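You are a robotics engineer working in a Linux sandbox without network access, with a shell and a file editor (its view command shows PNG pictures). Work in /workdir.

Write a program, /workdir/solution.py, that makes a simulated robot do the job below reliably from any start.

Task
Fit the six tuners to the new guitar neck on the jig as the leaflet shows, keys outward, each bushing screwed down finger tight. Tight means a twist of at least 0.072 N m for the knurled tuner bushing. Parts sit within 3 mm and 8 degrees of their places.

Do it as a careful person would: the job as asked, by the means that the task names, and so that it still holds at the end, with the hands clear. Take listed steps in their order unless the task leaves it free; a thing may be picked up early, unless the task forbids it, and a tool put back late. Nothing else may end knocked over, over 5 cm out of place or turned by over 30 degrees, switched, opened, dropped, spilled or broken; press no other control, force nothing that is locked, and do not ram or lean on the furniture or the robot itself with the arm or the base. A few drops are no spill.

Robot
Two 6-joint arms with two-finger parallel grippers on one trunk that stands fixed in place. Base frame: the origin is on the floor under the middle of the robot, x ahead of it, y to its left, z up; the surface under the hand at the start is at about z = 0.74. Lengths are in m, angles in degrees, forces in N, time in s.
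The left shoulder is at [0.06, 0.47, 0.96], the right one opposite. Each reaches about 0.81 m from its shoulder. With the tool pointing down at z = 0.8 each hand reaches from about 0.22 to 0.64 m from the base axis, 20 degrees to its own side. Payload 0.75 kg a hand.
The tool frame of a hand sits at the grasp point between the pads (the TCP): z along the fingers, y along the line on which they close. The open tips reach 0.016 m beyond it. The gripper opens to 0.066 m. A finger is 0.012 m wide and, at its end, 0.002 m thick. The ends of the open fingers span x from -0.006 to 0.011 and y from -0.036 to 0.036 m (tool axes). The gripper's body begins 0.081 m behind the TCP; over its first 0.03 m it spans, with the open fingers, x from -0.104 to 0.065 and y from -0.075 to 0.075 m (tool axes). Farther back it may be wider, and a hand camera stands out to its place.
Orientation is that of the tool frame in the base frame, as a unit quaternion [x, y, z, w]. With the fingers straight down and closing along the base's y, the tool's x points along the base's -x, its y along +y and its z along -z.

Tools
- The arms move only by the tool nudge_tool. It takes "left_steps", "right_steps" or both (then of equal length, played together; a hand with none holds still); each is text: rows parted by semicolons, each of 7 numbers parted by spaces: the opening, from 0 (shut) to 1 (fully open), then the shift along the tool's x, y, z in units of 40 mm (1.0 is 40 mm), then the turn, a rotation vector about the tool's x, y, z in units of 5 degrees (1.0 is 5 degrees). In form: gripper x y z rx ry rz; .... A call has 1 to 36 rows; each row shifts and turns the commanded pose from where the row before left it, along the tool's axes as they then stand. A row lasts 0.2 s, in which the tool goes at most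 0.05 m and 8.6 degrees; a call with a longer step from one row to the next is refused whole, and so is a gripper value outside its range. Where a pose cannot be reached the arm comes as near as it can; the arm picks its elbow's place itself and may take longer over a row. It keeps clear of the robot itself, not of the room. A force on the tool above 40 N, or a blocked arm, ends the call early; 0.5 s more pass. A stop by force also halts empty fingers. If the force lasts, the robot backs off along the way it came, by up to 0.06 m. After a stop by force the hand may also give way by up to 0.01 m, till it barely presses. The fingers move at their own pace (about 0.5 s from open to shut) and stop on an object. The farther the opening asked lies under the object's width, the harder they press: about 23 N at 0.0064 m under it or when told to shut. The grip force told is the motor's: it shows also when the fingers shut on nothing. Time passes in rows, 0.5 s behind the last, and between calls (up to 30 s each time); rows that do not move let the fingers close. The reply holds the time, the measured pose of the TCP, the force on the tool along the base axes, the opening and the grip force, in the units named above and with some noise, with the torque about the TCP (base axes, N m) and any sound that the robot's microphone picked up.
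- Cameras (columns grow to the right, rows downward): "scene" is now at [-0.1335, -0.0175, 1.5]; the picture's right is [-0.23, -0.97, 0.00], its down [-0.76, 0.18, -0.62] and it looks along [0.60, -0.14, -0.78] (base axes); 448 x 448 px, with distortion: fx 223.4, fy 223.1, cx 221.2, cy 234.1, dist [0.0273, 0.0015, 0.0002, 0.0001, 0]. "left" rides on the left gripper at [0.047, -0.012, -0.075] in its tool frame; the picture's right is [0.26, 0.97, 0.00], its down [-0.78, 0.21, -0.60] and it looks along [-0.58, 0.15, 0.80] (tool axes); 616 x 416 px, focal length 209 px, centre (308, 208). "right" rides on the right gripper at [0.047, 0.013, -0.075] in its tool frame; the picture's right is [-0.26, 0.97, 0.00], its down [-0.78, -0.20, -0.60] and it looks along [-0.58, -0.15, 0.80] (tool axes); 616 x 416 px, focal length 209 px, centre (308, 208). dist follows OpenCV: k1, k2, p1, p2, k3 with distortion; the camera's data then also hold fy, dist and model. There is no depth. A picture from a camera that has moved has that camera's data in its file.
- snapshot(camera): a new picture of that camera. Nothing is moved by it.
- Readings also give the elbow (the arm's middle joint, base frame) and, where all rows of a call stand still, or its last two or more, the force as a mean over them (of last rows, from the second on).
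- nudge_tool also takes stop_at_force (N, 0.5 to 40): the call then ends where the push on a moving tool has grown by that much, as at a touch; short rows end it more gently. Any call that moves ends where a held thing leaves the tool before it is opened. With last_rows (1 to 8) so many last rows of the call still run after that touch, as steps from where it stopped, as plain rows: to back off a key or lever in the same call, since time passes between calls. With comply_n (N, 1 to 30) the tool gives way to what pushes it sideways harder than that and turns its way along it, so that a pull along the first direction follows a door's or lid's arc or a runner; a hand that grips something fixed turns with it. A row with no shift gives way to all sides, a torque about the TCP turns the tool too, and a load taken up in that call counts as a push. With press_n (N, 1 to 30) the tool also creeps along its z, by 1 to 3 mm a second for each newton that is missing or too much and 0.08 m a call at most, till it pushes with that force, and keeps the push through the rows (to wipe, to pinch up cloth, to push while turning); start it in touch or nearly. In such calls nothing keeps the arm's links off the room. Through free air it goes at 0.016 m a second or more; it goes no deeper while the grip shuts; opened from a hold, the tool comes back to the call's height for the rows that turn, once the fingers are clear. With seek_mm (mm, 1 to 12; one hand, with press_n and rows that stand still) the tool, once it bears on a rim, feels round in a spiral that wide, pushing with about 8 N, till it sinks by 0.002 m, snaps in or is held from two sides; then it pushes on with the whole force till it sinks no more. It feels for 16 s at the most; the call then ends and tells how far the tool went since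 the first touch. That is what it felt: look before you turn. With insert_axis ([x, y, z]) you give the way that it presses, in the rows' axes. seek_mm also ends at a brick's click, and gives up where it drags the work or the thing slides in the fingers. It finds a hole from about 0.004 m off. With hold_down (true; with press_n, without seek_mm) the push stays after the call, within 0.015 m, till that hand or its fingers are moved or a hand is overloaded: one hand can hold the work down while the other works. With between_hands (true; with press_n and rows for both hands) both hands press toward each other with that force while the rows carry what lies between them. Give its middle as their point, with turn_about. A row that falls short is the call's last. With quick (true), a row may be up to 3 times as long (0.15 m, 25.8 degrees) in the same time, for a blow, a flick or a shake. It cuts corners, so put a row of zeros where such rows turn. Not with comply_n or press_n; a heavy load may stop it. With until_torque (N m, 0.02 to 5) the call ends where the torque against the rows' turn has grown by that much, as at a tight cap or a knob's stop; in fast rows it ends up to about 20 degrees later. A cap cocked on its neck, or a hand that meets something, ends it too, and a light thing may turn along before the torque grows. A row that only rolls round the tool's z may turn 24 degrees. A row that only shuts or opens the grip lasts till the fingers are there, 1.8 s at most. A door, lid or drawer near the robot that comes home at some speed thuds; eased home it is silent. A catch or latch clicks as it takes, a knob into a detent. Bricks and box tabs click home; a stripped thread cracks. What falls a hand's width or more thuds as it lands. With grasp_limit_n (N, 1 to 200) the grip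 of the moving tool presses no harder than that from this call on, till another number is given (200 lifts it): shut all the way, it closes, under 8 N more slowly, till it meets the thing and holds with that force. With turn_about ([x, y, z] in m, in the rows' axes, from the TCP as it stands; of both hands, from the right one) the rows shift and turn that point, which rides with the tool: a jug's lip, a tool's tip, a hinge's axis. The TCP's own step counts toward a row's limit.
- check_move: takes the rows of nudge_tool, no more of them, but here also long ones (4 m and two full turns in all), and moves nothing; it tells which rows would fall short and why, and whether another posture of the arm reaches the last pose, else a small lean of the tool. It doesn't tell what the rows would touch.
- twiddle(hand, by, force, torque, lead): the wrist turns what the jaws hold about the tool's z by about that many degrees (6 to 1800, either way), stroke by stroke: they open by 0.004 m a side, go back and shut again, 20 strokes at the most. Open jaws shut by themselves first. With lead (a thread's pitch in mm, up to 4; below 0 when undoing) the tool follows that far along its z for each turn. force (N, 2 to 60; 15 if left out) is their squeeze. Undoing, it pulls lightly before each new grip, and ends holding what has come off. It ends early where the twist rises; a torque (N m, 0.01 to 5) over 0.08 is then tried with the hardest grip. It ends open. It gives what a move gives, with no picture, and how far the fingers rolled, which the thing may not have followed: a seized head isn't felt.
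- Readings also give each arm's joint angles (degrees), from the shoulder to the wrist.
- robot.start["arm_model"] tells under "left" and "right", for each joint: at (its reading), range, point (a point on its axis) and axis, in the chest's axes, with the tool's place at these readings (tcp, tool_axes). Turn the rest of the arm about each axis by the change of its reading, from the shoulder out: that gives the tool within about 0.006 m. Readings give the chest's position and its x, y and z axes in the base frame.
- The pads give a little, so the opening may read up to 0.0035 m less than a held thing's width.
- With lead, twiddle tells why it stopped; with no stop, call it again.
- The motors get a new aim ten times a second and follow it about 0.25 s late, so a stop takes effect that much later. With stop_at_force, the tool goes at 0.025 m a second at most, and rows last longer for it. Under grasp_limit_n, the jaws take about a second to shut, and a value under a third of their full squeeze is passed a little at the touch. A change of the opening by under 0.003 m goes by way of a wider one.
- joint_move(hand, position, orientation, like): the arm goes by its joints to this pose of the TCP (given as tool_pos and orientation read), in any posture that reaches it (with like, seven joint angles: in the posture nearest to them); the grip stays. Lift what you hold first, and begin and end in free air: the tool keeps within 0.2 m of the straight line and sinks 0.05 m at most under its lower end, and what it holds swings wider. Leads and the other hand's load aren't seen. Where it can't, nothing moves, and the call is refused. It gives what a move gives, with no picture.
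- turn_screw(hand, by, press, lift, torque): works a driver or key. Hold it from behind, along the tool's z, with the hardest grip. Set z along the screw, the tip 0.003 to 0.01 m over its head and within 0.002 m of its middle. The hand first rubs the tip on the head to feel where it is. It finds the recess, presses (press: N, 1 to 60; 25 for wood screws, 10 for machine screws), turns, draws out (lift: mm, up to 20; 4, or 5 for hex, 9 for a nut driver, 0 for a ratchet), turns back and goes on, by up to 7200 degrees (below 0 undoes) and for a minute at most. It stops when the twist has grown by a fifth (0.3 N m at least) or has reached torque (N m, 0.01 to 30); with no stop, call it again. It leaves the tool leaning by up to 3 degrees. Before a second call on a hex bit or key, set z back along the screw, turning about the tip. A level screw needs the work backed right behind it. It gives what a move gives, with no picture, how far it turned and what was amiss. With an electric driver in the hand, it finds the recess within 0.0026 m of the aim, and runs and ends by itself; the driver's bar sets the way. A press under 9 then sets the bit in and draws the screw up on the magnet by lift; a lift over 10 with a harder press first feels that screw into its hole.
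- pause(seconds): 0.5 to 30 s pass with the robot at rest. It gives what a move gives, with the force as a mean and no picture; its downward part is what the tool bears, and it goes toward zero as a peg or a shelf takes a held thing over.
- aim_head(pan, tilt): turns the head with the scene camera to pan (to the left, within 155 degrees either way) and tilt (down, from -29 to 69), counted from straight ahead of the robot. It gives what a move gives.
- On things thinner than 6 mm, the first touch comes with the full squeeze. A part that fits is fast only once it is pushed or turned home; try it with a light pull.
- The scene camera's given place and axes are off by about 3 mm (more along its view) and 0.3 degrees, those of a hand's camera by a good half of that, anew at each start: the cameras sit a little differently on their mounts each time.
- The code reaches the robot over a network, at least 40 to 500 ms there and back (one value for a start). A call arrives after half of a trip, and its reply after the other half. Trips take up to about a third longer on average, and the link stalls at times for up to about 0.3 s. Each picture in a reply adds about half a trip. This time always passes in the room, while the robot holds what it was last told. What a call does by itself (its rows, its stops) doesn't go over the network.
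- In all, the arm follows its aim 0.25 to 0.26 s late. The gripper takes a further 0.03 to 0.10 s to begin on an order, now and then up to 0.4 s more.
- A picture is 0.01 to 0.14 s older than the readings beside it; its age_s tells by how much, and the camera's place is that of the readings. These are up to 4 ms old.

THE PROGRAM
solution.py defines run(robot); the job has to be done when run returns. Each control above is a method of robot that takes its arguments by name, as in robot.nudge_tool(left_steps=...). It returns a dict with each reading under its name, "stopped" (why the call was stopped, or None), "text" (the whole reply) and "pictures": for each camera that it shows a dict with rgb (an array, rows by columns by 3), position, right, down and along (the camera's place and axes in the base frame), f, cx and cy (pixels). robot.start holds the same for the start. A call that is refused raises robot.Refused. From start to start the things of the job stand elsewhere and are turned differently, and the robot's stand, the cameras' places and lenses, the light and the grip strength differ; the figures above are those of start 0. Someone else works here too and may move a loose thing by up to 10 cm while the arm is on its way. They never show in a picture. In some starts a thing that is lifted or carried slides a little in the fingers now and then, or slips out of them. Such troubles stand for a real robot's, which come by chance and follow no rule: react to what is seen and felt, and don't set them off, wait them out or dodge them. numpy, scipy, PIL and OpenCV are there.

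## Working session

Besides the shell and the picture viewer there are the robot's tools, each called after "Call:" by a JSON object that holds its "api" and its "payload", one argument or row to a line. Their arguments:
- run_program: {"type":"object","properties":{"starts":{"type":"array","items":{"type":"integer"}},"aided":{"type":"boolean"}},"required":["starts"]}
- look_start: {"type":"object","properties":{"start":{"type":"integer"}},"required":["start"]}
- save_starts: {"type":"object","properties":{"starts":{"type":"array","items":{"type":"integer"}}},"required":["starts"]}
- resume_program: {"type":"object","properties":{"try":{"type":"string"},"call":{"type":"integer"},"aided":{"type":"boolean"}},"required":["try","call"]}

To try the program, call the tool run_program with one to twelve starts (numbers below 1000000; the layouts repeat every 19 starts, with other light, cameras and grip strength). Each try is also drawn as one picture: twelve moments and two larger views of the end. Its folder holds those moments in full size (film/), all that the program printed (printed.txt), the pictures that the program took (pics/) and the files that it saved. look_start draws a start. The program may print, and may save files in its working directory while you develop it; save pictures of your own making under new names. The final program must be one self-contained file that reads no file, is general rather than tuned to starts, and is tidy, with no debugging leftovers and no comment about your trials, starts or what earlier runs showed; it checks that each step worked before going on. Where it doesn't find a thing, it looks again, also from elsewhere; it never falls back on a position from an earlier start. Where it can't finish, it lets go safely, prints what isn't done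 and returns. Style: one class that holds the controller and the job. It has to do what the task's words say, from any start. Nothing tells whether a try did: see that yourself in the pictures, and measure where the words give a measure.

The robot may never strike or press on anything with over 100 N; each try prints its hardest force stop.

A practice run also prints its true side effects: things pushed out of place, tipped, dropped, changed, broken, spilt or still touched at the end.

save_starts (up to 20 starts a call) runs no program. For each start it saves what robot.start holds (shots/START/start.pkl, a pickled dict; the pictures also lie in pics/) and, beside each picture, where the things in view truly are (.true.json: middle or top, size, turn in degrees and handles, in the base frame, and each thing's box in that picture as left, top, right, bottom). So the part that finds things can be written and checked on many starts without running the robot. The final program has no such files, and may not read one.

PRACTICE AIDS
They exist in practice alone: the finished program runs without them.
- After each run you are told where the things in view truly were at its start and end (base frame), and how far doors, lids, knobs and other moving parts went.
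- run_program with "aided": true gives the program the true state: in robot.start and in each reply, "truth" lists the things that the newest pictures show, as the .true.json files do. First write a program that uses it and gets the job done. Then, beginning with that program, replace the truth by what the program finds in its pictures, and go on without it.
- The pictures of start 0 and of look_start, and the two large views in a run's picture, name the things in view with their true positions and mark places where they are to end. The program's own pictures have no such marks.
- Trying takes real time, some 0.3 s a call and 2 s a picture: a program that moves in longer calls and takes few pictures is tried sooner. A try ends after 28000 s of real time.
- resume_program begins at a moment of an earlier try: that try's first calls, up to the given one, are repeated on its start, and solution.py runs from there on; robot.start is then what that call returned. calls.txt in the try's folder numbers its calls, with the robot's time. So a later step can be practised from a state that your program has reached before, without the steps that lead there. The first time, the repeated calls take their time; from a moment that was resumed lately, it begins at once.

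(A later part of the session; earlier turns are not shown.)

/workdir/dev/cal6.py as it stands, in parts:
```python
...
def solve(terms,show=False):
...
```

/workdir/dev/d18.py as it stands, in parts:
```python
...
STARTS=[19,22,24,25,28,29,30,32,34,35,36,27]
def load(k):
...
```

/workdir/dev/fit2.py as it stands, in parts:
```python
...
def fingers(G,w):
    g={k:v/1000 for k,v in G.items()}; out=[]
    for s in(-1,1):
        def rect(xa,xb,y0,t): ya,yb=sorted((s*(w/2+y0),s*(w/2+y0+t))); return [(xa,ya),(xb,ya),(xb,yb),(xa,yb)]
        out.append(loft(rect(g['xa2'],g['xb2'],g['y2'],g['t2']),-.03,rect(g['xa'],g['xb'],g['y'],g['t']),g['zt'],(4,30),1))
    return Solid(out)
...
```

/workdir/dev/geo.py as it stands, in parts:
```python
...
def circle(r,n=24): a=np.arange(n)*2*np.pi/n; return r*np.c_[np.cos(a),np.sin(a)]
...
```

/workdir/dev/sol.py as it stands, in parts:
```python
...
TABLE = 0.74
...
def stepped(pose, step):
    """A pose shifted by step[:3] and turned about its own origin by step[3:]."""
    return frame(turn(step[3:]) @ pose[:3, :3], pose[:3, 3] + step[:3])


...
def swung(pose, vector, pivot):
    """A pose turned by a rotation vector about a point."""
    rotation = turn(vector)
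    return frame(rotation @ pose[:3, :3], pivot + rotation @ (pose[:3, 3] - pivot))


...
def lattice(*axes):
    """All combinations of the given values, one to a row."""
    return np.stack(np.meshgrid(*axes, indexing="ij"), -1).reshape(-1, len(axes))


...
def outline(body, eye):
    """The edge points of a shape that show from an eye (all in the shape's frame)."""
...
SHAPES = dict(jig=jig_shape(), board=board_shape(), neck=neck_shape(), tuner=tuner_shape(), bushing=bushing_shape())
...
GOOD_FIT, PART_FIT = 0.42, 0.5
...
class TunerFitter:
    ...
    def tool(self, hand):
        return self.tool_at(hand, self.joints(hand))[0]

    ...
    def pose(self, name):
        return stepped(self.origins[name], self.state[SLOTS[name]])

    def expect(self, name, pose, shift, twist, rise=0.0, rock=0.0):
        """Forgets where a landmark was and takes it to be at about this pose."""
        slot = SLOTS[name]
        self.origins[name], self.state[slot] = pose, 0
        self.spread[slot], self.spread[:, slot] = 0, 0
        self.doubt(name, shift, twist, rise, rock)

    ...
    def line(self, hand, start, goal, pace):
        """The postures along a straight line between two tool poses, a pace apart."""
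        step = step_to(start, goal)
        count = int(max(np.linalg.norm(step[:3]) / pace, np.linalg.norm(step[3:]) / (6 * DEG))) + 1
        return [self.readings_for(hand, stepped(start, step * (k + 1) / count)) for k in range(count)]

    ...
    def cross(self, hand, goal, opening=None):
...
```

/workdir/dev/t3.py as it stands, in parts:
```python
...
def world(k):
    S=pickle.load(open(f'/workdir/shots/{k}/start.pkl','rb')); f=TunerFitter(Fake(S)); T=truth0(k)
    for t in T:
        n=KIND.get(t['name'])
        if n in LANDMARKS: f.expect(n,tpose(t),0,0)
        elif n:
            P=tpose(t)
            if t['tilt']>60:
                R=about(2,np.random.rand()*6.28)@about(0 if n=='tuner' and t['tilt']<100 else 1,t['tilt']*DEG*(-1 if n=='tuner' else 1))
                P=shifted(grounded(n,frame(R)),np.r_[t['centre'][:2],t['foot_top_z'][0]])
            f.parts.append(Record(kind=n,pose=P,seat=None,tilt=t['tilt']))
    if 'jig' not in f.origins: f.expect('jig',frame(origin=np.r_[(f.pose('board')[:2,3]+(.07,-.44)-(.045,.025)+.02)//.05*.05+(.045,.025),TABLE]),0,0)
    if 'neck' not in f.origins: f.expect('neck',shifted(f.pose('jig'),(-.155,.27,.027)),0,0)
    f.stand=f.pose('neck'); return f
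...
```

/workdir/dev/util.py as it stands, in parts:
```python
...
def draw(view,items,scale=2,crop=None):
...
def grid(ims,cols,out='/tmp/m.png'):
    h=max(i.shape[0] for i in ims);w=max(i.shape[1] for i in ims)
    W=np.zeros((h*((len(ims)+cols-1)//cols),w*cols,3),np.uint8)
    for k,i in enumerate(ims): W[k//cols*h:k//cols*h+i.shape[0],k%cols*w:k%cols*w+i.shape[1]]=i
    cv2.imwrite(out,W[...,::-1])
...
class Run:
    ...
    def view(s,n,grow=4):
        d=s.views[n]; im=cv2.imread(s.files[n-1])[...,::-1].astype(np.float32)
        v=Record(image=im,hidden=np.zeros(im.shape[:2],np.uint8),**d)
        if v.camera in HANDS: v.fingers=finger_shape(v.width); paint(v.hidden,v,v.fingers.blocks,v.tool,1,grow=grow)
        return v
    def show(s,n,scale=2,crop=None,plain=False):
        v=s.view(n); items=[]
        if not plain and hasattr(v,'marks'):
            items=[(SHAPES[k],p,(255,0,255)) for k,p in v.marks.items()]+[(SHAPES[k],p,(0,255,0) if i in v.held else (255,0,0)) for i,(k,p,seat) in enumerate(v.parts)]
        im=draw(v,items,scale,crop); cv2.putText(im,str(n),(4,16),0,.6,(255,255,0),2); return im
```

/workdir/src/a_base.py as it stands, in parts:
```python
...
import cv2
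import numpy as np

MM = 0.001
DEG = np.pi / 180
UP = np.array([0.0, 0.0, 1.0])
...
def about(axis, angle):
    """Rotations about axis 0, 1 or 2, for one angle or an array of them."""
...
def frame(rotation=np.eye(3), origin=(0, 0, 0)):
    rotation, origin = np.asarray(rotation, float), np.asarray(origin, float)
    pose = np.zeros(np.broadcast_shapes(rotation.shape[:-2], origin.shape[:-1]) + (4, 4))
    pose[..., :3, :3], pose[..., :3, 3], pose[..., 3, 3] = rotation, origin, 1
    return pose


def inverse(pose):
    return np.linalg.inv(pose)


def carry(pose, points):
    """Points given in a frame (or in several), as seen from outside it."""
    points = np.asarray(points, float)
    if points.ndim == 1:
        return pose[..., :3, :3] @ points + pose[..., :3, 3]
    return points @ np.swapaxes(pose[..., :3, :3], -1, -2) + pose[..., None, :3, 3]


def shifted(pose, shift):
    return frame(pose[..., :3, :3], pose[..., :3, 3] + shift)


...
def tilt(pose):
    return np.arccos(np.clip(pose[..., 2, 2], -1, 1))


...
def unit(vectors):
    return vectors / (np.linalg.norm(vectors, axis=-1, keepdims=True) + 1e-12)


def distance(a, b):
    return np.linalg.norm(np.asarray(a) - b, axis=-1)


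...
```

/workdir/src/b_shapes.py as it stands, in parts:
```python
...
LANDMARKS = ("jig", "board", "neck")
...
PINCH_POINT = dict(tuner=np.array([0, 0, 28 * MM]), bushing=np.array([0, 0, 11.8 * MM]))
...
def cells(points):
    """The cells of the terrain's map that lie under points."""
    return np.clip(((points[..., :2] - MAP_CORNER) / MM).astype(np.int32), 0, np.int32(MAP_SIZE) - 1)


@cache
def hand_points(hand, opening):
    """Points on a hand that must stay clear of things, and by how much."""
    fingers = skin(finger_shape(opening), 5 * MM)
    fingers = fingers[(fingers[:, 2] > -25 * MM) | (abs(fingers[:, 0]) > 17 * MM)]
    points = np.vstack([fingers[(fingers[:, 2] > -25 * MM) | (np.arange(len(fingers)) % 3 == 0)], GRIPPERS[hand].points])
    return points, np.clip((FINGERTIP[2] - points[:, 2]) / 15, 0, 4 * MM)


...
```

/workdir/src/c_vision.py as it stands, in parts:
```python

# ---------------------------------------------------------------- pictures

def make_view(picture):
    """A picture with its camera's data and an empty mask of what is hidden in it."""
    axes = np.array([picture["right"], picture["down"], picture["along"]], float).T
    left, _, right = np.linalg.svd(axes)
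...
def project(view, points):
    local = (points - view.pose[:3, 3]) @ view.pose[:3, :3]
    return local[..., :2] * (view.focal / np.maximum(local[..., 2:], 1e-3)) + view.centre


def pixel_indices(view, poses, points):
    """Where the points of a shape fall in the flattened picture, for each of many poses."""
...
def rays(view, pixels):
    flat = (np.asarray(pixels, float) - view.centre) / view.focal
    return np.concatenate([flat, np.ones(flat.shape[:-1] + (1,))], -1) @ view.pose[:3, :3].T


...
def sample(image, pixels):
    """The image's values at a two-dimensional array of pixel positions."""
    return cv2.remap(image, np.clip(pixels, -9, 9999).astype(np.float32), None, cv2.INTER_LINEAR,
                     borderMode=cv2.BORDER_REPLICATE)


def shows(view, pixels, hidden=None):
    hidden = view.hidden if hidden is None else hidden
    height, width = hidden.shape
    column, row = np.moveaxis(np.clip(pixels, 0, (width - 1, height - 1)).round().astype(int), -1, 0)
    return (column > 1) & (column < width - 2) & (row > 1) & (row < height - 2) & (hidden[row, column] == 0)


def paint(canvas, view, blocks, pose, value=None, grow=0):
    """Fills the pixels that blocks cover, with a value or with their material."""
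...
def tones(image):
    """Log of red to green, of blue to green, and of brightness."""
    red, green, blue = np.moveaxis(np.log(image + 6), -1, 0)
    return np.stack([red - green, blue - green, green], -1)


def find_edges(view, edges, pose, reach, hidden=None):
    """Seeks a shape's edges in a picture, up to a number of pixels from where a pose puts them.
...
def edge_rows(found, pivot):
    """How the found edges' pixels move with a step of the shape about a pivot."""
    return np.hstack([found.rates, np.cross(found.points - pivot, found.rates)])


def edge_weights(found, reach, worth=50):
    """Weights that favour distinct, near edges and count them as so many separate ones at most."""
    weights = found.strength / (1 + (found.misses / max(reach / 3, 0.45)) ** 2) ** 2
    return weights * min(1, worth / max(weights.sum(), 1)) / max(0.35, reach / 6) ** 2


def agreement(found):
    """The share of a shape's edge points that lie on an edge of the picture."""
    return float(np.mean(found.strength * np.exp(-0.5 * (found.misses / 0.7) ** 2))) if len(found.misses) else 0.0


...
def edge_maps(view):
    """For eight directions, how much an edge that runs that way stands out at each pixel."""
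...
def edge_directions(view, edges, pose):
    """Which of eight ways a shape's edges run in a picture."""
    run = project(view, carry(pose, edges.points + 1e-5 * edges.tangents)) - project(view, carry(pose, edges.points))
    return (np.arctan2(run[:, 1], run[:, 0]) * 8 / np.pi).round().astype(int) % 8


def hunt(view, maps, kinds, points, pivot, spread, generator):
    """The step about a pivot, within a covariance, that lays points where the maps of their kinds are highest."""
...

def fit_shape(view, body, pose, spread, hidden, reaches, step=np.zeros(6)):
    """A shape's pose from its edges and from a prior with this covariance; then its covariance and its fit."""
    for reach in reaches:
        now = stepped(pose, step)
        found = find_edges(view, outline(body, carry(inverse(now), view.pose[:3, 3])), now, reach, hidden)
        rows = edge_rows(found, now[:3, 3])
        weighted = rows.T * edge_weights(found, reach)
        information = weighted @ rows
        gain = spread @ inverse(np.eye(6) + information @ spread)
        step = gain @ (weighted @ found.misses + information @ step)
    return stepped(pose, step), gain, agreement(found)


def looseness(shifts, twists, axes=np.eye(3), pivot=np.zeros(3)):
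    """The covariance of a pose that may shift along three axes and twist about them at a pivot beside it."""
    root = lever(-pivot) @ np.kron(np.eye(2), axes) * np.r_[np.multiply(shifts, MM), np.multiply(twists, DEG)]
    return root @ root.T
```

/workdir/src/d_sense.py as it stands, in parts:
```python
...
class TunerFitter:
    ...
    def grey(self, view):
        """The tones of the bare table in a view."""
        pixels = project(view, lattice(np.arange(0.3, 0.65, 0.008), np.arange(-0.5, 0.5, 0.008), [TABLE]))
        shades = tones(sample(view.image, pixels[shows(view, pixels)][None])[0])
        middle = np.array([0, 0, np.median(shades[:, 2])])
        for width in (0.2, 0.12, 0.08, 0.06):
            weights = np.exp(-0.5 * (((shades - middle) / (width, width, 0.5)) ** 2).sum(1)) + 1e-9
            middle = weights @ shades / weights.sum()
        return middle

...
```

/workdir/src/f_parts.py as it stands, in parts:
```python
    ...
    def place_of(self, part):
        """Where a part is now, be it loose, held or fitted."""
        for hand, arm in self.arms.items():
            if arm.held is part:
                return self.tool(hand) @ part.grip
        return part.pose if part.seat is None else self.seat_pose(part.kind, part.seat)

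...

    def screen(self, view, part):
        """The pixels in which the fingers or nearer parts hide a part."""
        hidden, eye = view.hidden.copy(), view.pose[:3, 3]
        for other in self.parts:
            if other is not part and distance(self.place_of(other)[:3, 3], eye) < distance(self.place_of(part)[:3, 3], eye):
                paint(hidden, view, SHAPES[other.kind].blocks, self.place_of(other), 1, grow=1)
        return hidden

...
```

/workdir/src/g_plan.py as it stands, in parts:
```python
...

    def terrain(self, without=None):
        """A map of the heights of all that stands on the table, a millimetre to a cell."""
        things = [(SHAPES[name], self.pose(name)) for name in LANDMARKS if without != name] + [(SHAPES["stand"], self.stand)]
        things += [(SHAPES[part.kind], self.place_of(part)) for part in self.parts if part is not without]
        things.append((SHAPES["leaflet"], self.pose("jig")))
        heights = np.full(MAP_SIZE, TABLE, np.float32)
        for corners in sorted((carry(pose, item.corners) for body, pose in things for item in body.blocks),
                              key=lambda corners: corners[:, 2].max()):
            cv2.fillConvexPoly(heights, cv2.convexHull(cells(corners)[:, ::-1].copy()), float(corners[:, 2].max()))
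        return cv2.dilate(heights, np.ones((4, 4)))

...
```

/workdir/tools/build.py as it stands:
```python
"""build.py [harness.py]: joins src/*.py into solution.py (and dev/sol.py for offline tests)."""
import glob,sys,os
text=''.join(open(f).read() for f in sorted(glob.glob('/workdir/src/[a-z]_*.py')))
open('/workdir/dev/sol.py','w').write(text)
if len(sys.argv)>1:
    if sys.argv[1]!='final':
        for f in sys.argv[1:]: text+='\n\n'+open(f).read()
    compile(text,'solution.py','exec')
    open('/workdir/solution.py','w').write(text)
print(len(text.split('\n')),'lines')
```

View /tmp/m1.png

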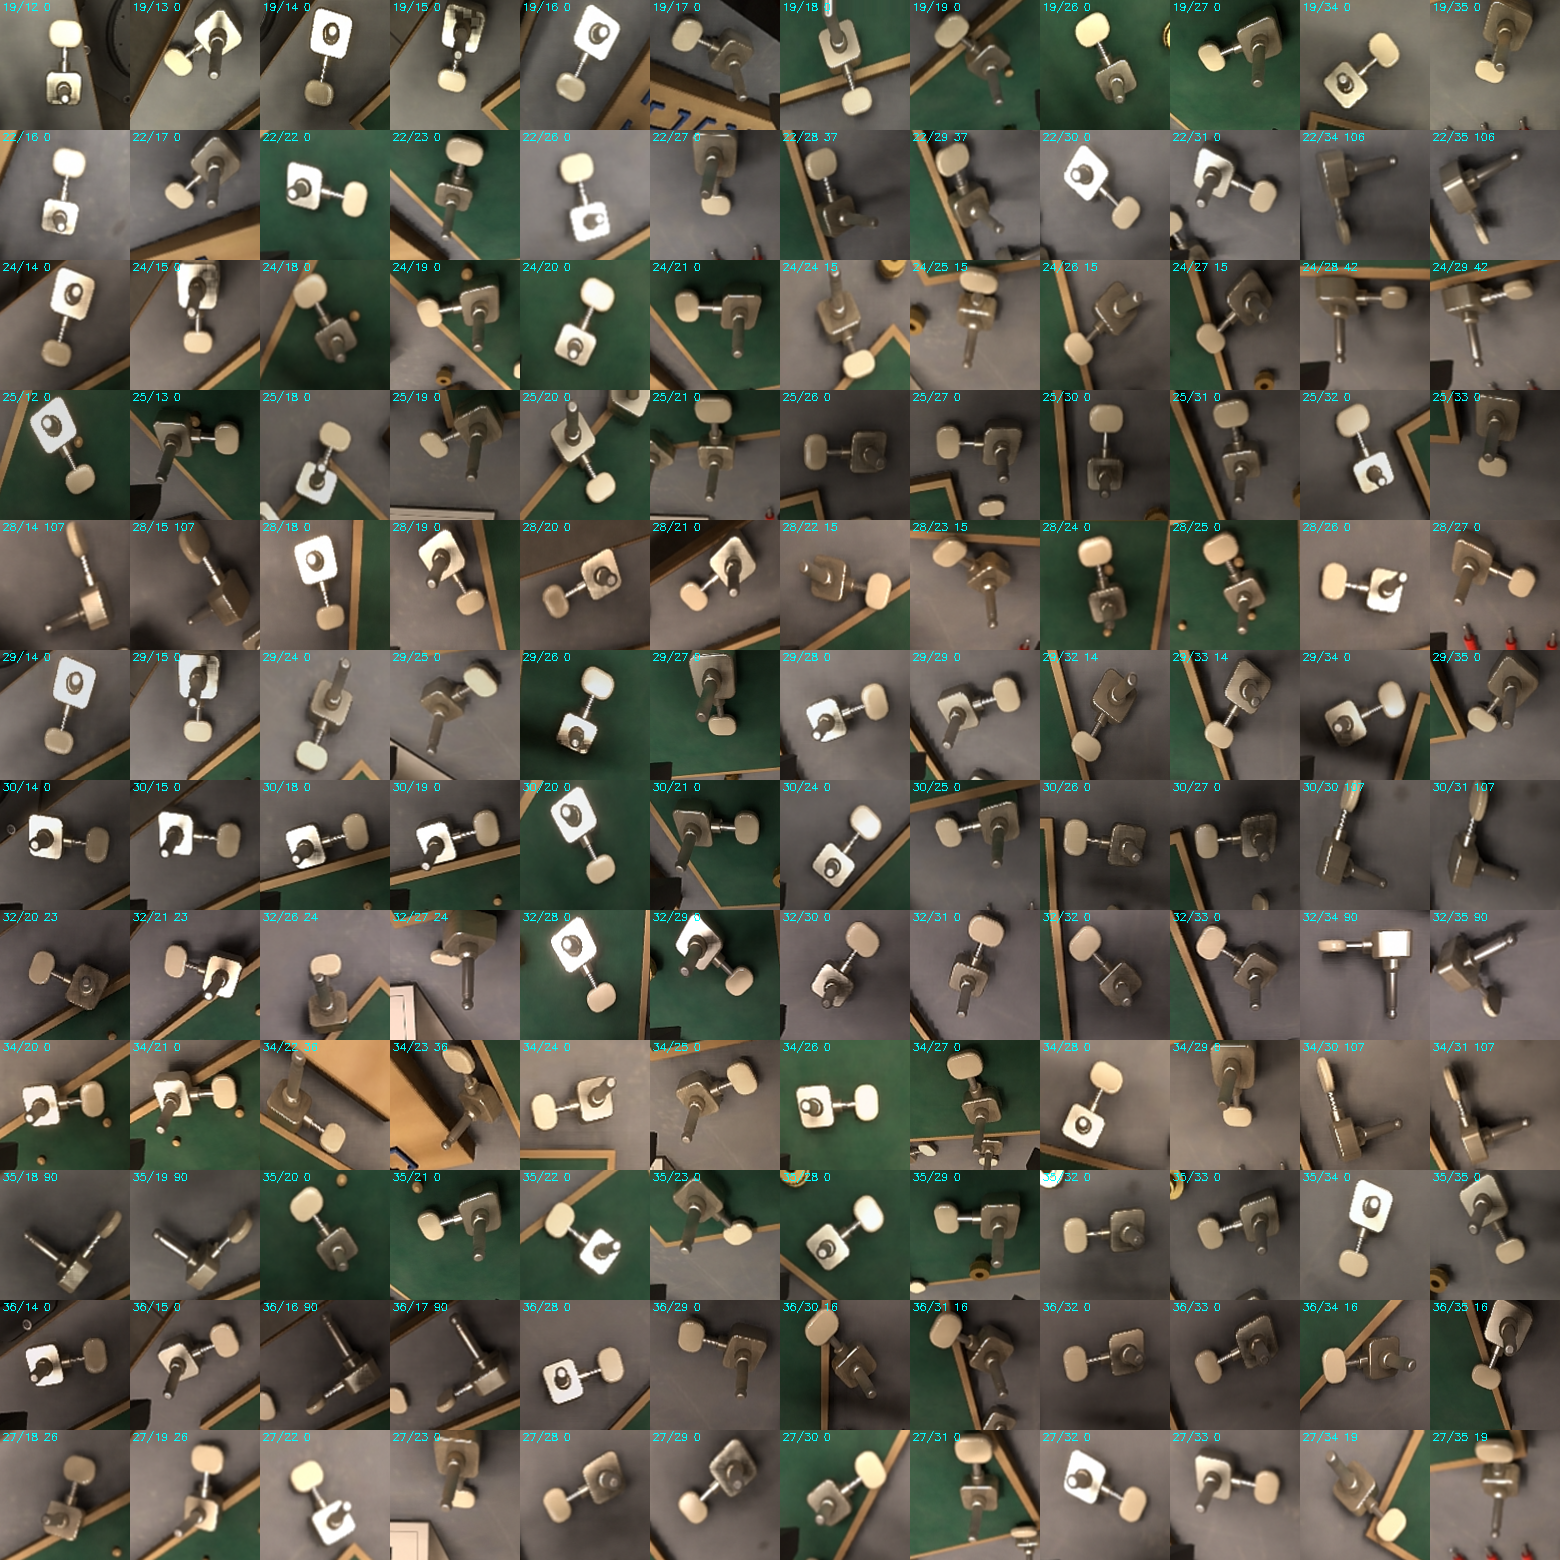

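View /tmp/m.png

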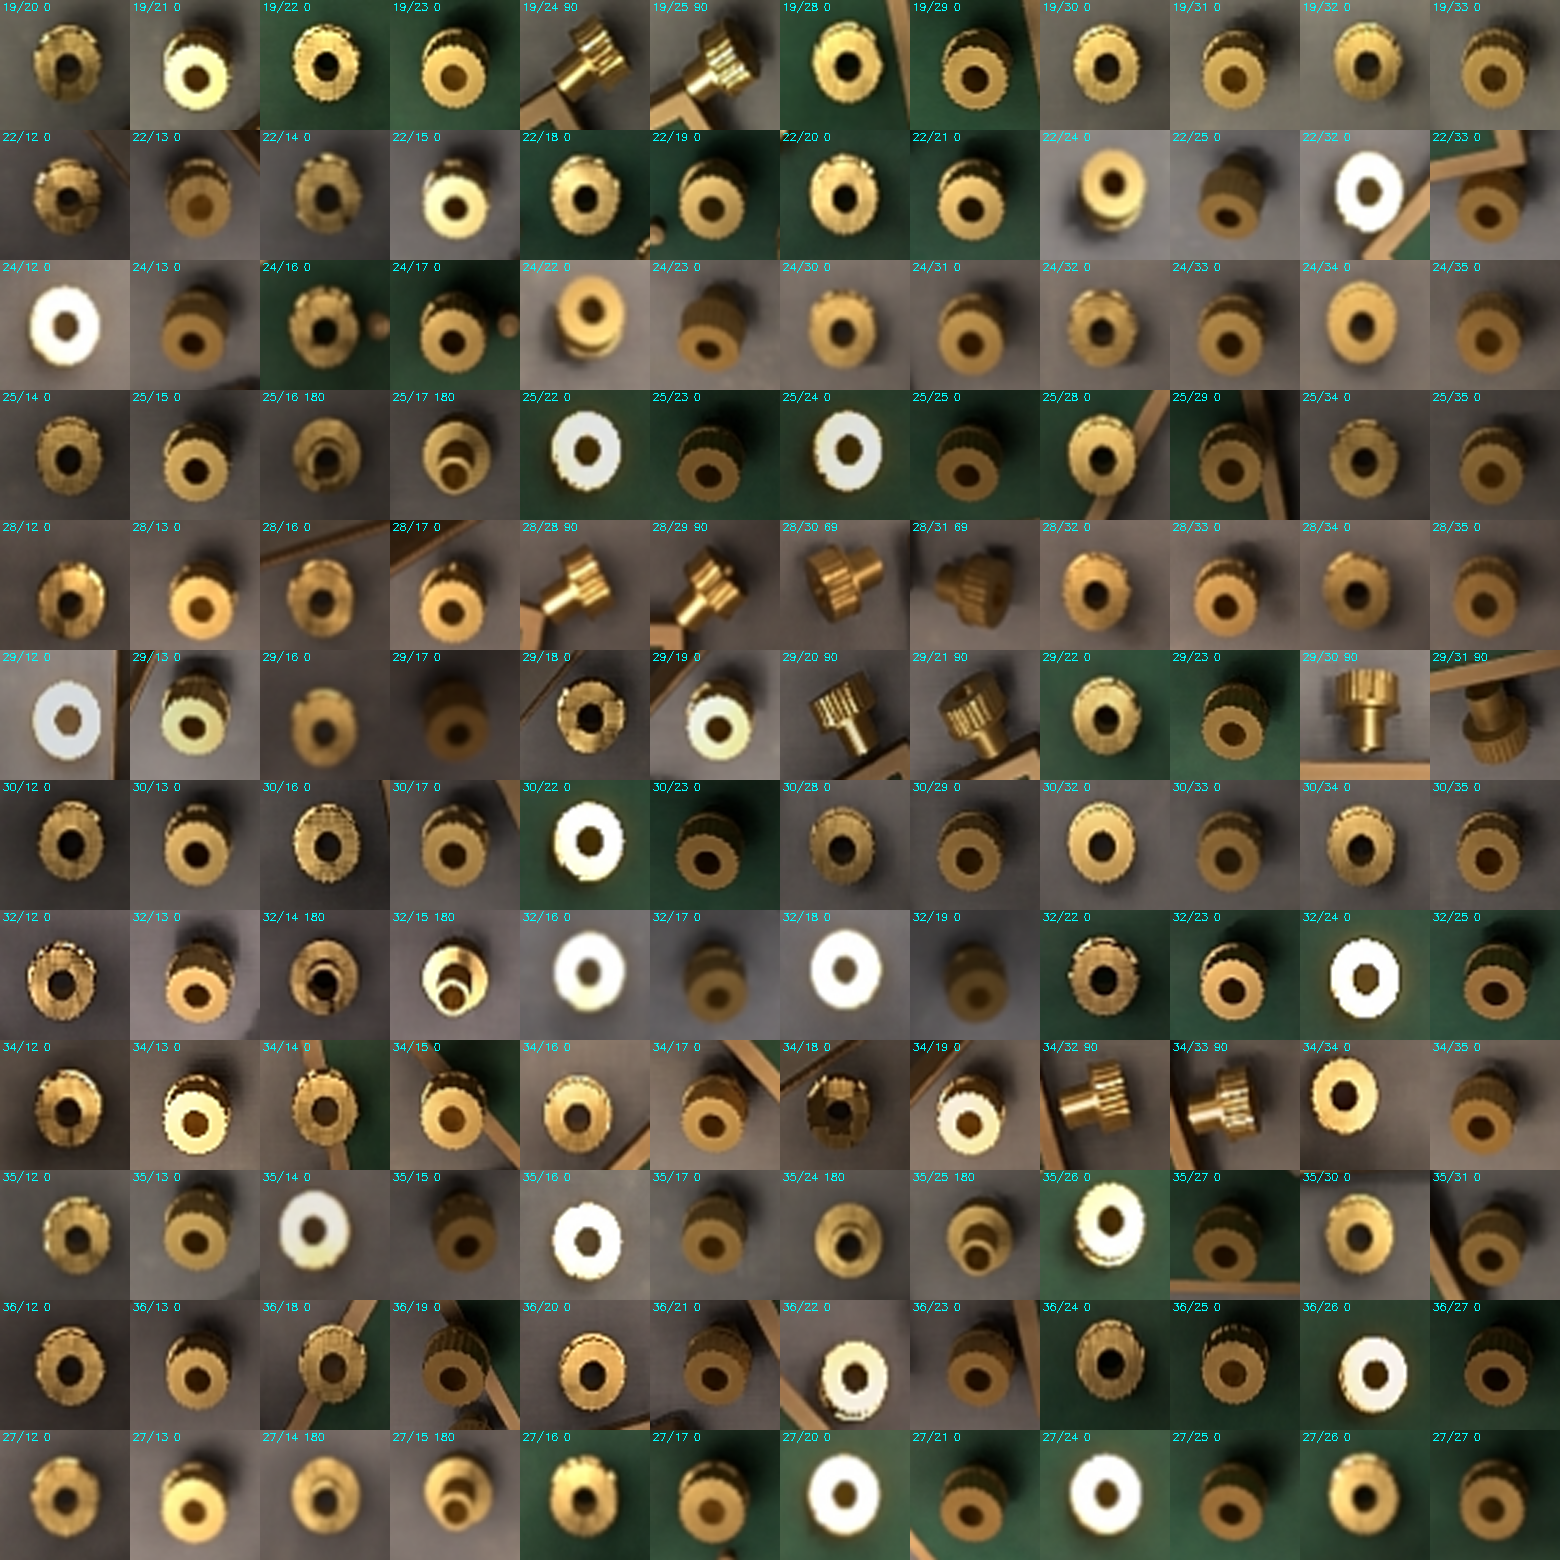

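```bash
cd /workdir; cat >> src/c_vision.py <<'E'


def oddness(view, points, hidden):
    """How much a grid of points stands out in a view from all that runs straight through it, and how well they show."""
    pixels = project(view, points)
    seen = cv2.erode(shows(view, pixels, hidden).astype(np.uint8), np.ones((3, 3)))
    shades = cv2.GaussianBlur(tones(sample(view.image, pixels) + 14), (0, 0), 0.8) * np.float32((1.5, 1.5, 1))
    lines, unseen = (np.ones((1, 21)), np.ones((21, 1))), 9 * (1 - seen[..., None].astype(np.float32))
    above = shades - np.maximum(*[cv2.morphologyEx(shades + unseen, cv2.MORPH_OPEN, line) for line in lines])
    below = np.minimum(*[cv2.morphologyEx(shades - unseen, cv2.MORPH_CLOSE, line) for line in lines]) - shades
    odd = np.clip(np.linalg.norm(np.maximum(np.maximum(above, below), 0), axis=2) / 0.4 - 0.2, 0, 1)
    sight = view.pose[:3, 3] - points
    return odd, seen * sight[..., 2] ** 2 / np.linalg.norm(sight, axis=-1) ** 4


def turned_to(view, point, pitch, size, hidden):
    """What a view shows round a point, as if the camera looked straight at it, at a pitch per pixel."""
    eye = view.pose[:3, 3]
    along = unit(point - eye)
    right = unit(np.cross(view.pose[:3, 1], along))
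    turned = Record(pose=frame(np.c_[right, np.cross(along, right), along], eye),
                    focal=distance(point, eye) / pitch, centre=np.full(2, (size - 1) / 2))
    pixels = project(view, eye + rays(turned, np.indices((size, size)).T))
    turned.image, turned.hidden = sample(view.image, pixels), ~shows(view, pixels, hidden)
    return turned


@cache
def templates(kind):
    """A part's edges as seen from all sides: its poses about its middle in a camera's axes, and a matrix that scores them."""
    body, pitch = SHAPES[kind], TEMPLATE_PITCH[kind]
    middle = (body.corners.min(0) + body.corners.max(0)) / 2
    poses, columns = [], []
    for polar in np.arange(0, 181, 12) * DEG:
        for heading in np.linspace(0, 2 * np.pi, int(30 * np.sin(polar) * (kind == "tuner")) + 1, endpoint=False):
            rolled = frame(about(2, np.arange(30) * 12 * DEG) @ about(1, polar) @ about(2, heading)) @ frame(origin=-middle)
            edges = outline(body, carry(inverse(rolled[0]), -0.14 * UP))
            points, run = carry(rolled, edges.points), edges.tangents @ rolled[:, :3, :3].swapaxes(1, 2)
            column, row = (points[..., :2] / (1 + points[..., 2:] / 0.14) / pitch + TEMPLATE_SIZE / 2).astype(int).transpose(2, 0, 1)
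            way = (np.arctan2(run[..., 1], run[..., 0]) * 8 / np.pi).round().astype(int) % 8
            poses += list(rolled)
            columns += [np.unique(cell) for cell in (way * TEMPLATE_SIZE + row) * TEMPLATE_SIZE + column]
    counts = np.array([len(cell) for cell in columns])
    weights = np.repeat(counts ** -0.7, counts).astype(np.float32)
    return np.array(poses), csr_matrix((weights, np.concatenate(columns), np.r_[0, counts.cumsum()]), (len(poses), 8 * TEMPLATE_SIZE ** 2))


def guesses(view, kind, point, hidden, count):
    """The most likely poses of a part that shows near a point; their distance from the camera is left open."""
    pitch, size = TEMPLATE_PITCH[kind], TEMPLATE_SIZE + 24
    turned = turned_to(view, point, pitch / 2, 2 * size, hidden)
    maps = edge_maps(turned).reshape(8, size, 2, size, 2).max((2, 4))
    patches = np.lib.stride_tricks.sliding_window_view(maps, (25, 25), (1, 2)).reshape(-1, 25 * 25)
    poses, matrix = templates(kind)
    scores = matrix @ patches
    row, column = np.divmod(scores.argmax(1), 25)
    poses = turned.pose @ shifted(poses, np.c_[column - 12, row - 12, np.full(len(row), turned.focal * 2 / 4)] * pitch)
    scores = scores.max(1) * (1 + 0.15 * (tilt(poses) < 12 * DEG))
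    marks, chosen = carry(poses, np.array([[0, 0, 0], [0, 0, 0.03], [0.03 * (kind == "tuner"), 0, 0]])), []
    for _ in range(count):
        chosen.append(scores.argmax())
        scores[distance(marks, marks[chosen[-1]]).max(1) < 13 * MM] = -1
    return poses[chosen]
E
python - <<'E'
p='/workdir/src/c_vision.py'; s=open(p).read()
s=s.replace("turned.focal * 2 / 4","turned.focal / 2")
s=s.replace("# ---------------------------------------------------------------- pictures\n","# ---------------------------------------------------------------- pictures\n\nTEMPLATE_PITCH, TEMPLATE_SIZE = dict(tuner=2 * MM, bushing=1 * MM), 38\n\n")
open(p,'w').write(s)
p='/workdir/src/a_base.py'; s=open(p).read()
s=s.replace("import numpy as np\n","import numpy as np\nfrom scipy.sparse import csr_matrix\n")
open(p,'w').write(s)
E
python tools/build.py; cd dev; cat > t6.py <<'E'
from d18 import *
ims=[]
for k in STARTS:
    R,f,P=load(k); J=f.pose('jig')
    pts=carry(J,np.stack(np.broadcast_arrays(np.arange(.125,-.272,-.0015)[:,None],np.arange(.75,-.1,-.0015)[None],.012),-1))
    S=W=0; t=time.time()
    for n in range(2,12):
        v=R.view(n); h=v.hidden.copy(); paint(h,v,SHAPES['neck'].blocks,f.pose('neck'),1,grow=2)
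        o,w=oddness(v,pts,h); S=S+o*w; W=W+w
    m=cv2.GaussianBlur(S/(W+5),(0,0),3); print(k,time.time()-t,sorted(round(float(m[distance(pts[...,:2],p.centre[:2])<(.02 if p.kind=='tuner' else .008)].max()),2) for p in P))
    im=cv2.applyColorMap((m*400).clip(0,255).astype(np.uint8),cv2.COLORMAP_TURBO)[...,::-1].copy(); im[W<5]//=3
    for p in P:
        i,j=np.unravel_index(distance(pts[...,:2],p.centre[:2]).argmin(),m.shape); cv2.circle(im,(int(j),int(i)),20 if p.kind=='tuner' else 10,(255,255,255),1)
    ims.append(im)
grid(ims,3)
E
python t6.py
```

```text
1513 lines
19 0.8281500339508057 [0.38, 0.41, 0.55, 0.59, 0.63, 0.63, 0.64, 0.65, 0.69, 0.69, 0.7, 0.74]
22 0.6550559997558594 [0.02, 0.34, 0.44, 0.53, 0.64, 0.65, 0.65, 0.66, 0.67, 0.68, 0.68, 0.7]
24 0.6370360851287842 [0.39, 0.59, 0.63, 0.67, 0.68, 0.68, 0.68, 0.7, 0.7, 0.75, 0.76, 0.78]
25 0.6384758949279785 [0.37, 0.55, 0.58, 0.61, 0.62, 0.63, 0.65, 0.66, 0.7, 0.78, 0.79, 0.82]
28 0.6427421569824219 [0.3, 0.47, 0.47, 0.52, 0.52, 0.52, 0.62, 0.64, 0.66, 0.66, 0.68, 0.69]
29 0.6252529621124268 [0.44, 0.44, 0.54, 0.55, 0.59, 0.6, 0.63, 0.63, 0.65, 0.67, 0.74, 0.77]
30 0.7451984882354736 [0.41, 0.46, 0.52, 0.58, 0.6, 0.62, 0.68, 0.71, 0.72, 0.73, 0.77, 0.8]
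32 0.6460552215576172 [0.32, 0.54, 0.56, 0.61, 0.61, 0.66, 0.7, 0.72, 0.75, 0.76, 0.78, 0.81]
34 0.6533887386322021 [0.38, 0.41, 0.52, 0.56, 0.61, 0.62, 0.63, 0.64, 0.64, 0.68, 0.71, 0.8]
35 0.642798900604248 [0.0, 0.35, 0.58, 0.59, 0.68, 0.7, 0.71, 0.75, 0.76, 0.76, 0.79, 0.79]
36 0.6700160503387451 [0.5, 0.55, 0.57, 0.57, 0.6, 0.6, 0.66, 0.67, 0.68, 0.69, 0.74, 0.76]
27 0.6731696128845215 [0.44, 0.5, 0.57, 0.62, 0.64, 0.65, 0.66, 0.67, 0.69, 0.74, 0.76, 0.82]
```

View /tmp/m.png

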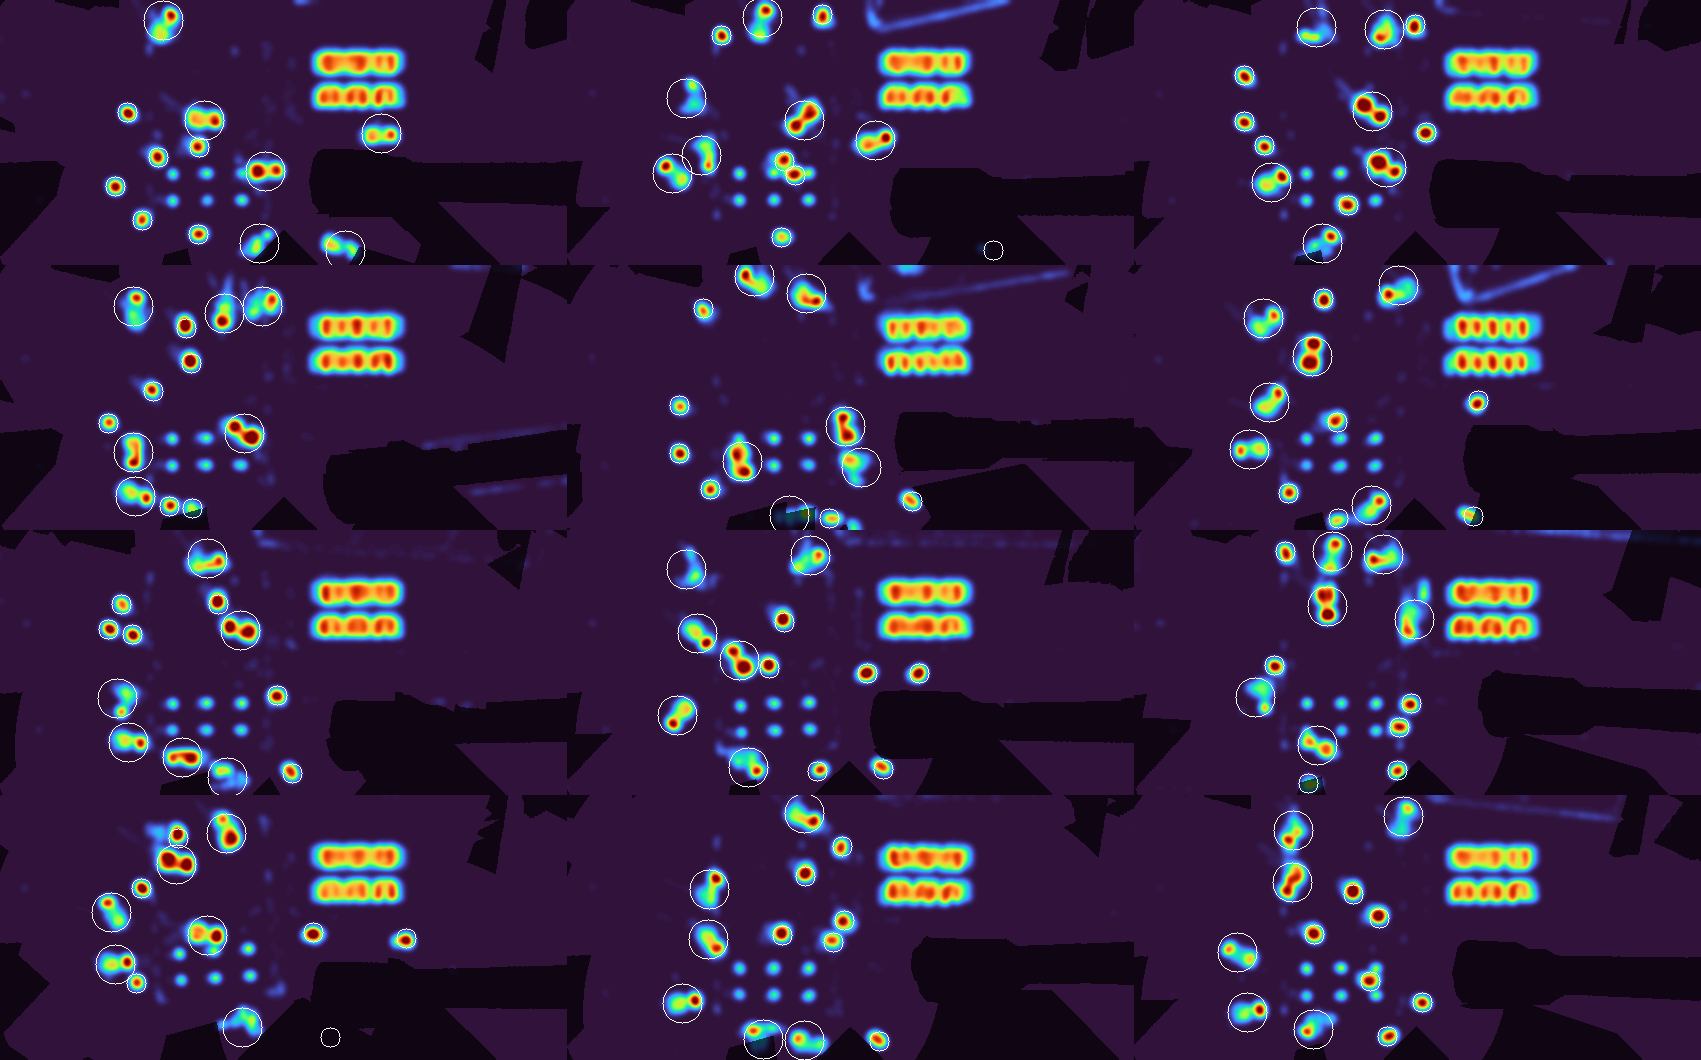

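```bash
cd /workdir; python - <<'E'
p='/workdir/src/c_vision.py'; s=open(p).read()
a=s.index("def fit_shape("); b=s.index("def looseness(")
s=s[:a]+'''def fit_shape(views, body, pose, spread, reaches, step=np.zeros(6)):
    """A shape's pose from its edges in some views and from a prior with this covariance, and its fit."""
    for reach in reaches:
        now, information, pull, fits = stepped(pose, step), np.zeros((6, 6)), np.zeros(6), []
        for view in views:
            found = find_edges(view, outline(body, carry(inverse(now), view.pose[:3, 3])), now, reach, view.cover)
            rows = edge_rows(found, now[:3, 3])
            weighted = rows.T * edge_weights(found, reach)
            information, pull, fits = information + weighted @ rows, pull + weighted @ found.misses, fits + [agreement(found)]
        step = spread @ np.linalg.solve(np.eye(6) + information @ spread, pull + information @ step)
    return stepped(pose, step), np.mean(fits)


'''+s[b:]
s=s.replace("def guesses(view, kind, point, hidden, count):","def guesses(view, kind, point, count):").replace("turned_to(view, point, pitch / 2, 2 * size, hidden)","turned_to(view, point, pitch / 2, 2 * size)")
s=s.replace("def turned_to(view, point, pitch, size, hidden):","def turned_to(view, point, pitch, size):").replace("~shows(view, pixels, hidden)\n    return turned","~shows(view, pixels, view.cover)\n    return turned")
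open(p,'w').write(s)

p='/workdir/src/f_parts.py'; s=open(p).read()
a=s.index("    def screen(")
s=s[:a]+'''    def screen(self, view, point, part=None):
        """Marks the pixels in which the fingers, or parts other than one, may hide what lies at a point."""
        view.cover, eye = view.hidden.copy(), view.pose[:3, 3]
        for other in self.parts:
            if other is not part and distance(self.place_of(other)[:3, 3], eye) < distance(point, eye) + 0.02:
                paint(view.cover, view, SHAPES[other.kind].blocks, self.place_of(other), 1, grow=1)

    def match_part(self, view, kind, pose, spread):
        """The pose of a part, within a covariance, that fits a view best, and its fit."""
        body = SHAPES[kind]
        edges = outline(body, carry(inverse(pose), view.pose[:3, 3]))
        step = hunt(view, self.maps(view), edge_directions(view, edges, pose), carry(pose, edges.points),
                    pose[:3, 3], spread, self.generator)
        return max((fit_shape([view], body, pose, spread, reaches, start)
                    for start, reaches in ((step, (3, 2, 2)), (0 * step, (5, 3, 2, 2)))), key=lambda result: result[1])

    def range_part(self, kind, pose, eye, views, floor):
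        """Slides a pose along the sight line from an eye to where it rests on the floor and suits the views."""
        middle = carry(pose, SHAPES[kind].corners.mean(0))
        poses = shifted(pose, np.arange(-30, 31)[:, None] * MM * unit(middle - eye))
        scores = -0.012 * np.minimum(abs(clearance(kind, poses, floor)), 12 * MM) / MM
        for view in views:
            edges = outline(SHAPES[kind], carry(inverse(pose), view.pose[:3, 3]))
            scores += self.maps(view)[edge_directions(view, edges, pose), pixel_indices(view, poses, edges.points)].mean(1)
        return poses[scores.argmax()]

    def recognise(self, kind, point, views):
        """The pose of a part near a point that explains some views best, and its fit."""
        body, floor, spread = SHAPES[kind], self.terrain(parts=False), looseness((2, 2, 2), (7, 7, 7))
        tries = [fit_shape(views, body, self.range_part(kind, pose, view.pose[:3, 3], views, floor), spread, (4, 3, 2))
                 for view in views for pose in guesses(view, kind, point, 8)]
        results = []
        for pose, _ in sorted(tries, key=lambda result: -result[1])[:4]:
            pose, _ = fit_shape(views, body, pose, spread, (3, 2, 2))
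            fit = np.mean([fit_shape([view], body, pose, looseness([0.6] * 3, [0.5] * 3), (2, 2, 2))[1] for view in views])
            results.append((pose, fit - max(abs(clearance(kind, pose, floor)) - 3 * MM, 0) / 0.1))
        return max(results, key=lambda result: result[1])

    def refit(self, view, part):
        """Measures a lying part anew, and tells how well it fits."""
        level = tilt(part.pose) < 4 * DEG or tilt(part.pose) > 176 * DEG
        spread = looseness((2, 2, 0.7), (0.5, 0.5, 4) if level else (3, 3, 4))
        self.screen(view, part.pose[:3, 3], part)
        pose, fit = self.match_part(view, part.kind, part.pose, spread)
        if fit > PART_FIT:
            part.pose = pose
        return fit

    def measure_grip(self, hand, view, doubt):
        """Measures how a part sits in the fingers, which hold its axis between them."""
        part = self.arms[hand].held
        pinch, axis = carry(part.grip, PINCH_POINT[part.kind]), part.grip[:3, 2]
        flat = unit(axis * (1, 0, 1))
        grip = shifted(swung(part.grip, np.cross(axis, flat), pinch), (0, -pinch[1], 0))
        pose = view.tool @ grip
        axes = view.tool[:3, :3] @ np.c_[np.cross((0, 1, 0), flat), (0, 1, 0), flat]
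        spread = looseness((doubt, 0.25, doubt), (1, 2.5 * doubt, 2.5 * doubt), axes, pose[:3, :3] @ PINCH_POINT[part.kind])
        view.cover = np.zeros_like(view.hidden)
        paint(view.cover, view, view.fingers.blocks, view.tool, 1, grow=1)
        pose, fit = self.match_part(view, part.kind, pose, spread)
        if fit > PART_FIT:
            part.grip = inverse(view.tool) @ pose
        return fit
'''
open(p,'w').write(s)
p='/workdir/src/g_plan.py'; s=open(p).read()
s=s.replace("def terrain(self, without=None):","def terrain(self, without=None, parts=True):").replace("for part in self.parts if part is not without]","for part in self.parts if parts and part is not without]")
s=s.replace("for name in LANDMARKS if without != name]","for name in LANDMARKS]")
open(p,'w').write(s)
p='/workdir/src/b_shapes.py'; s=open(p).read()
s=s.replace('''@cache
def hand_points''','''def clearance(kind, poses, heights):
    """How far a part is over a map of heights, for one pose or many."""
    corners = carry(poses, SHAPES[kind].corners)
    return (corners[..., 2] - heights[tuple(np.moveaxis(cells(corners), -1, 0))]).min(-1)


@cache
def hand_points''')
open(p,'w').write(s)
E
python tools/build.py; cd dev; cat > t7.py <<'E'
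from d18 import *
import sys
rng=np.random.default_rng(0); ims=[]; out=[]
for k in [int(a) for a in sys.argv[1:]] or STARTS:
    R,f,P=load(k); line=[]
    for p in P:
        V=[R.view(n) for n in p.views]; pt=p.point+np.r_[rng.normal(size=2)*.003,0]; pt[2]=TABLE+.012
        for v in V:
            f.screen(v,pt)
            for n in v.marks: f.expect(n,v.marks[n],0,0)
        t=time.time(); res={kind:f.recognise(kind,pt,V) for kind in('tuner','bushing')}; t=time.time()-t
        pose,fit=res[p.kind]; other=res['tuner' if p.kind=='bushing' else 'bushing'][1]
        c=carry(pose,SHAPES[p.kind].corners); low=(c[:,2].min()-p.truth['foot_top_z'][0])/MM; e=distance((c.min(0)+c.max(0))[:2]/2,p.centre[:2])/MM
        bad=abs(tilt(pose)/DEG-p.tilt)>7 or e>7 or abs(low)>2.5
        line.append('%s%s%d>%d f%.2f/%.2f z%+.1f'%('**'*int(bad),p.kind[0],p.tilt,tilt(pose)/DEG,fit,other,low)); out.append((k,p,pose,fit,other))
        if bad or fit<.55:
            for v in V:
                h=(.04 if p.kind=='tuner' else .018)*209/((p.centre-v.pose[:3,3])@v.pose[:3,2])
                im=cv2.resize(draw(v,[(SHAPES[p.kind],pose,(255,0,0))],110/h,(project(v,p.centre),h)),(220,220)); cv2.putText(im,'%d/%d %.2f'%(k,v.number,fit),(2,12),0,.45,(0,255,255),1); ims.append(im)
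    print(k,'%.1fs'%t,' | '.join(line),flush=True)
pickle.dump(out,open('/tmp/rec.pkl','wb'))
if ims: grid(ims,8)
E
time python t7.py 19 22 28 34
```

```text
1541 lines
19 1.6s **t0>13 f0.44/0.39 z-6.4 | **t0>7 f0.49/0.48 z-3.5 | **t0>7 f0.52/0.41 z-6.0 | **t0>5 f0.50/0.44 z-5.0 | **b0>8 f0.76/0.23 z+0.0 | **b0>7 f0.76/0.28 z+0.6 | b90>92 f0.71/0.15 z+1.8 | t0>5 f0.51/0.39 z-1.7 | b0>6 f0.78/0.24 z+0.5 | b0>5 f0.74/0.26 z+0.6 | b0>6 f0.78/0.25 z+1.0 | **t0>7 f0.55/0.43 z-2.7
22 1.6s **b0>7 f0.68/0.10 z-2.2 | **b0>11 f0.81/0.23 z-0.5 | t0>2 f0.46/0.42 z+0.3 | **b0>14 f0.70/0.22 z+0.3 | **b0>13 f0.73/0.27 z+0.4 | t0>5 f0.56/0.41 z-0.9 | b0>0 f0.84/0.08 z+0.6 | **t0>7 f0.53/0.42 z-2.3 | **t37>39 f0.42/0.41 z-6.3 | **t0>4 f0.52/0.44 z-3.9 | **b0>9 f0.59/0.29 z+0.7 | **t106>104 f0.65/0.39 z+8.3Traceback (most recent call last):
  File "/workdir/dev/t7.py", line 11, in <module>
    t=time.time(); res={kind:f.recognise(kind,pt,V) for kind in('tuner','bushing')}; t=time.time()-t
                             ~~~~~~~~~~~^^^^^^^^^^^
  File "/workdir/dev/sol.py", line 1282, in recognise
    tries = [fit_shape(views, body, self.range_part(kind, pose, view.pose[:3, 3], views, floor), spread, (4, 3, 2))
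                                    ~~~~~~~~~~~~~~~^^^^^^^^^^^^^^^^^^^^^^^^^^^^^^^^^^^^^^^^^^^^
  File "/workdir/dev/sol.py", line 1276, in range_part
    scores += self.maps(view)[edge_directions(view, edges, pose), pixel_indices(view, poses, edges.points)].mean(1)
              ~~~~~~~~~^^^^^^
  File "/workdir/dev/sol.py", line 1060, in maps
    view.maps = np.vstack([2 * edge_maps(view), likeness(view, self.grey(view))])
                                                               ~~~~~~~~~^^^^^^
  File "/workdir/dev/sol.py", line 1050, in grey
    shades = tones(sample(view.image, pixels[shows(view, pixels)][None])[0])
                   ~~~~~~^^^^^^^^^^^^^^^^^^^^^^^^^^^^^^^^^^^^^^^^^^^^^^^
  File "/workdir/dev/sol.py", line 601, in sample
    return cv2.remap(image, np.clip(pixels, -9, 9999).astype(np.float32), None, cv2.INTER_LINEAR,
           ~~~~~~~~~^^^^^^^^^^^^^^^^^^^^^^^^^^^^^^^^^^^^^^^^^^^^^^^^^^^^^^^^^^^^^^^^^^^^^^^^^^^^^
                     borderMode=cv2.BORDER_REPLICATE)
                     ^^^^^^^^^^^^^^^^^^^^^^^^^^^^^^^^
cv2.error: OpenCV(4.12.0) /io/opencv/modules/imgproc/src/imgwarp.cpp:1703: error: (-215:Assertion failed) !_map1.empty() in function 'remap'


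real	0m58.964s
user	0m52.106s
sys	0m6.781s
```

```bash
cd /workdir; python - <<'E'
p='/workdir/src/d_sense.py'; s=open(p).read()
s=s.replace("lattice(np.arange(0.3, 0.65, 0.008), np.arange(-0.5, 0.5, 0.008), [TABLE]))\n        shades = tones(sample(view.image, pixels[shows(view, pixels)][None])[0])",
"lattice(np.arange(0.28, 0.7, 0.008), np.arange(-0.5, 0.5, 0.008), [TABLE]))\n        shades = tones(sample(view.image, np.vstack([view.centre, pixels[shows(view, pixels)]])[None])[0])")
open(p,'w').write(s)
E
python tools/build.py; cd dev; python t7.py 22;  grep ' look ' ../runs/018_start22/log.txt | tail -24 | sed -E 's/.*look //' | tr '\n' '|'
```

```text
1541 lines
22 1.5s b0>6 f0.71/0.11 z-1.8 | **b0>10 f0.82/0.25 z+0.0 | t0>1 f0.66/0.38 z-0.4 | **b0>11 f0.71/0.19 z-0.1 | **b0>10 f0.72/0.29 z+0.4 | t0>6 f0.57/0.41 z-0.7 | b0>0 f0.83/-0.15 z+0.5 | t0>1 f0.61/0.45 z+1.4 | t37>36 f0.74/0.44 z+0.4 | **t0>6 f0.39/0.46 z-7.1 | b0>4 f0.60/0.09 z+0.3 | **t106>106 f0.61/0.39 z+8.0
12 right b0.99 j0.59 n0.77 0.3s|13 right b0.96 j0.73 n0.75 0.1s|14 left j0.70 b0.98 n0.79 0.1s|15 left j0.80 b0.97 n0.81 0.1s|16 left b0.99 n0.69 j0.82 0.1s|17 left j0.67 b0.96 n0.89 0.1s|18 left b0.99 j0.63 n0.75 0.5s|19 left j0.75 b0.97 0.1s|20 left b0.99 j0.64 0.3s|21 left j0.75 b0.95 0.1s|22 left b0.99 0.1s|23 left b0.97 j0.75 0.1s|24 left j0.77 b0.97 0.1s|25 left j0.81 0.1s|26 left b0.98 j0.74 0.1s|27 left b1.00 0.1s|28 left b0.99 0.1s|29 left b0.99 0.1s|30 left b1.00 0.1s|31 left b0.99 0.1s|32 left b1.00 0.1s|33 left b0.99 j0.69 0.1s|34 left b0.98 0.1s|35 left b0.99 0.1s|
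```

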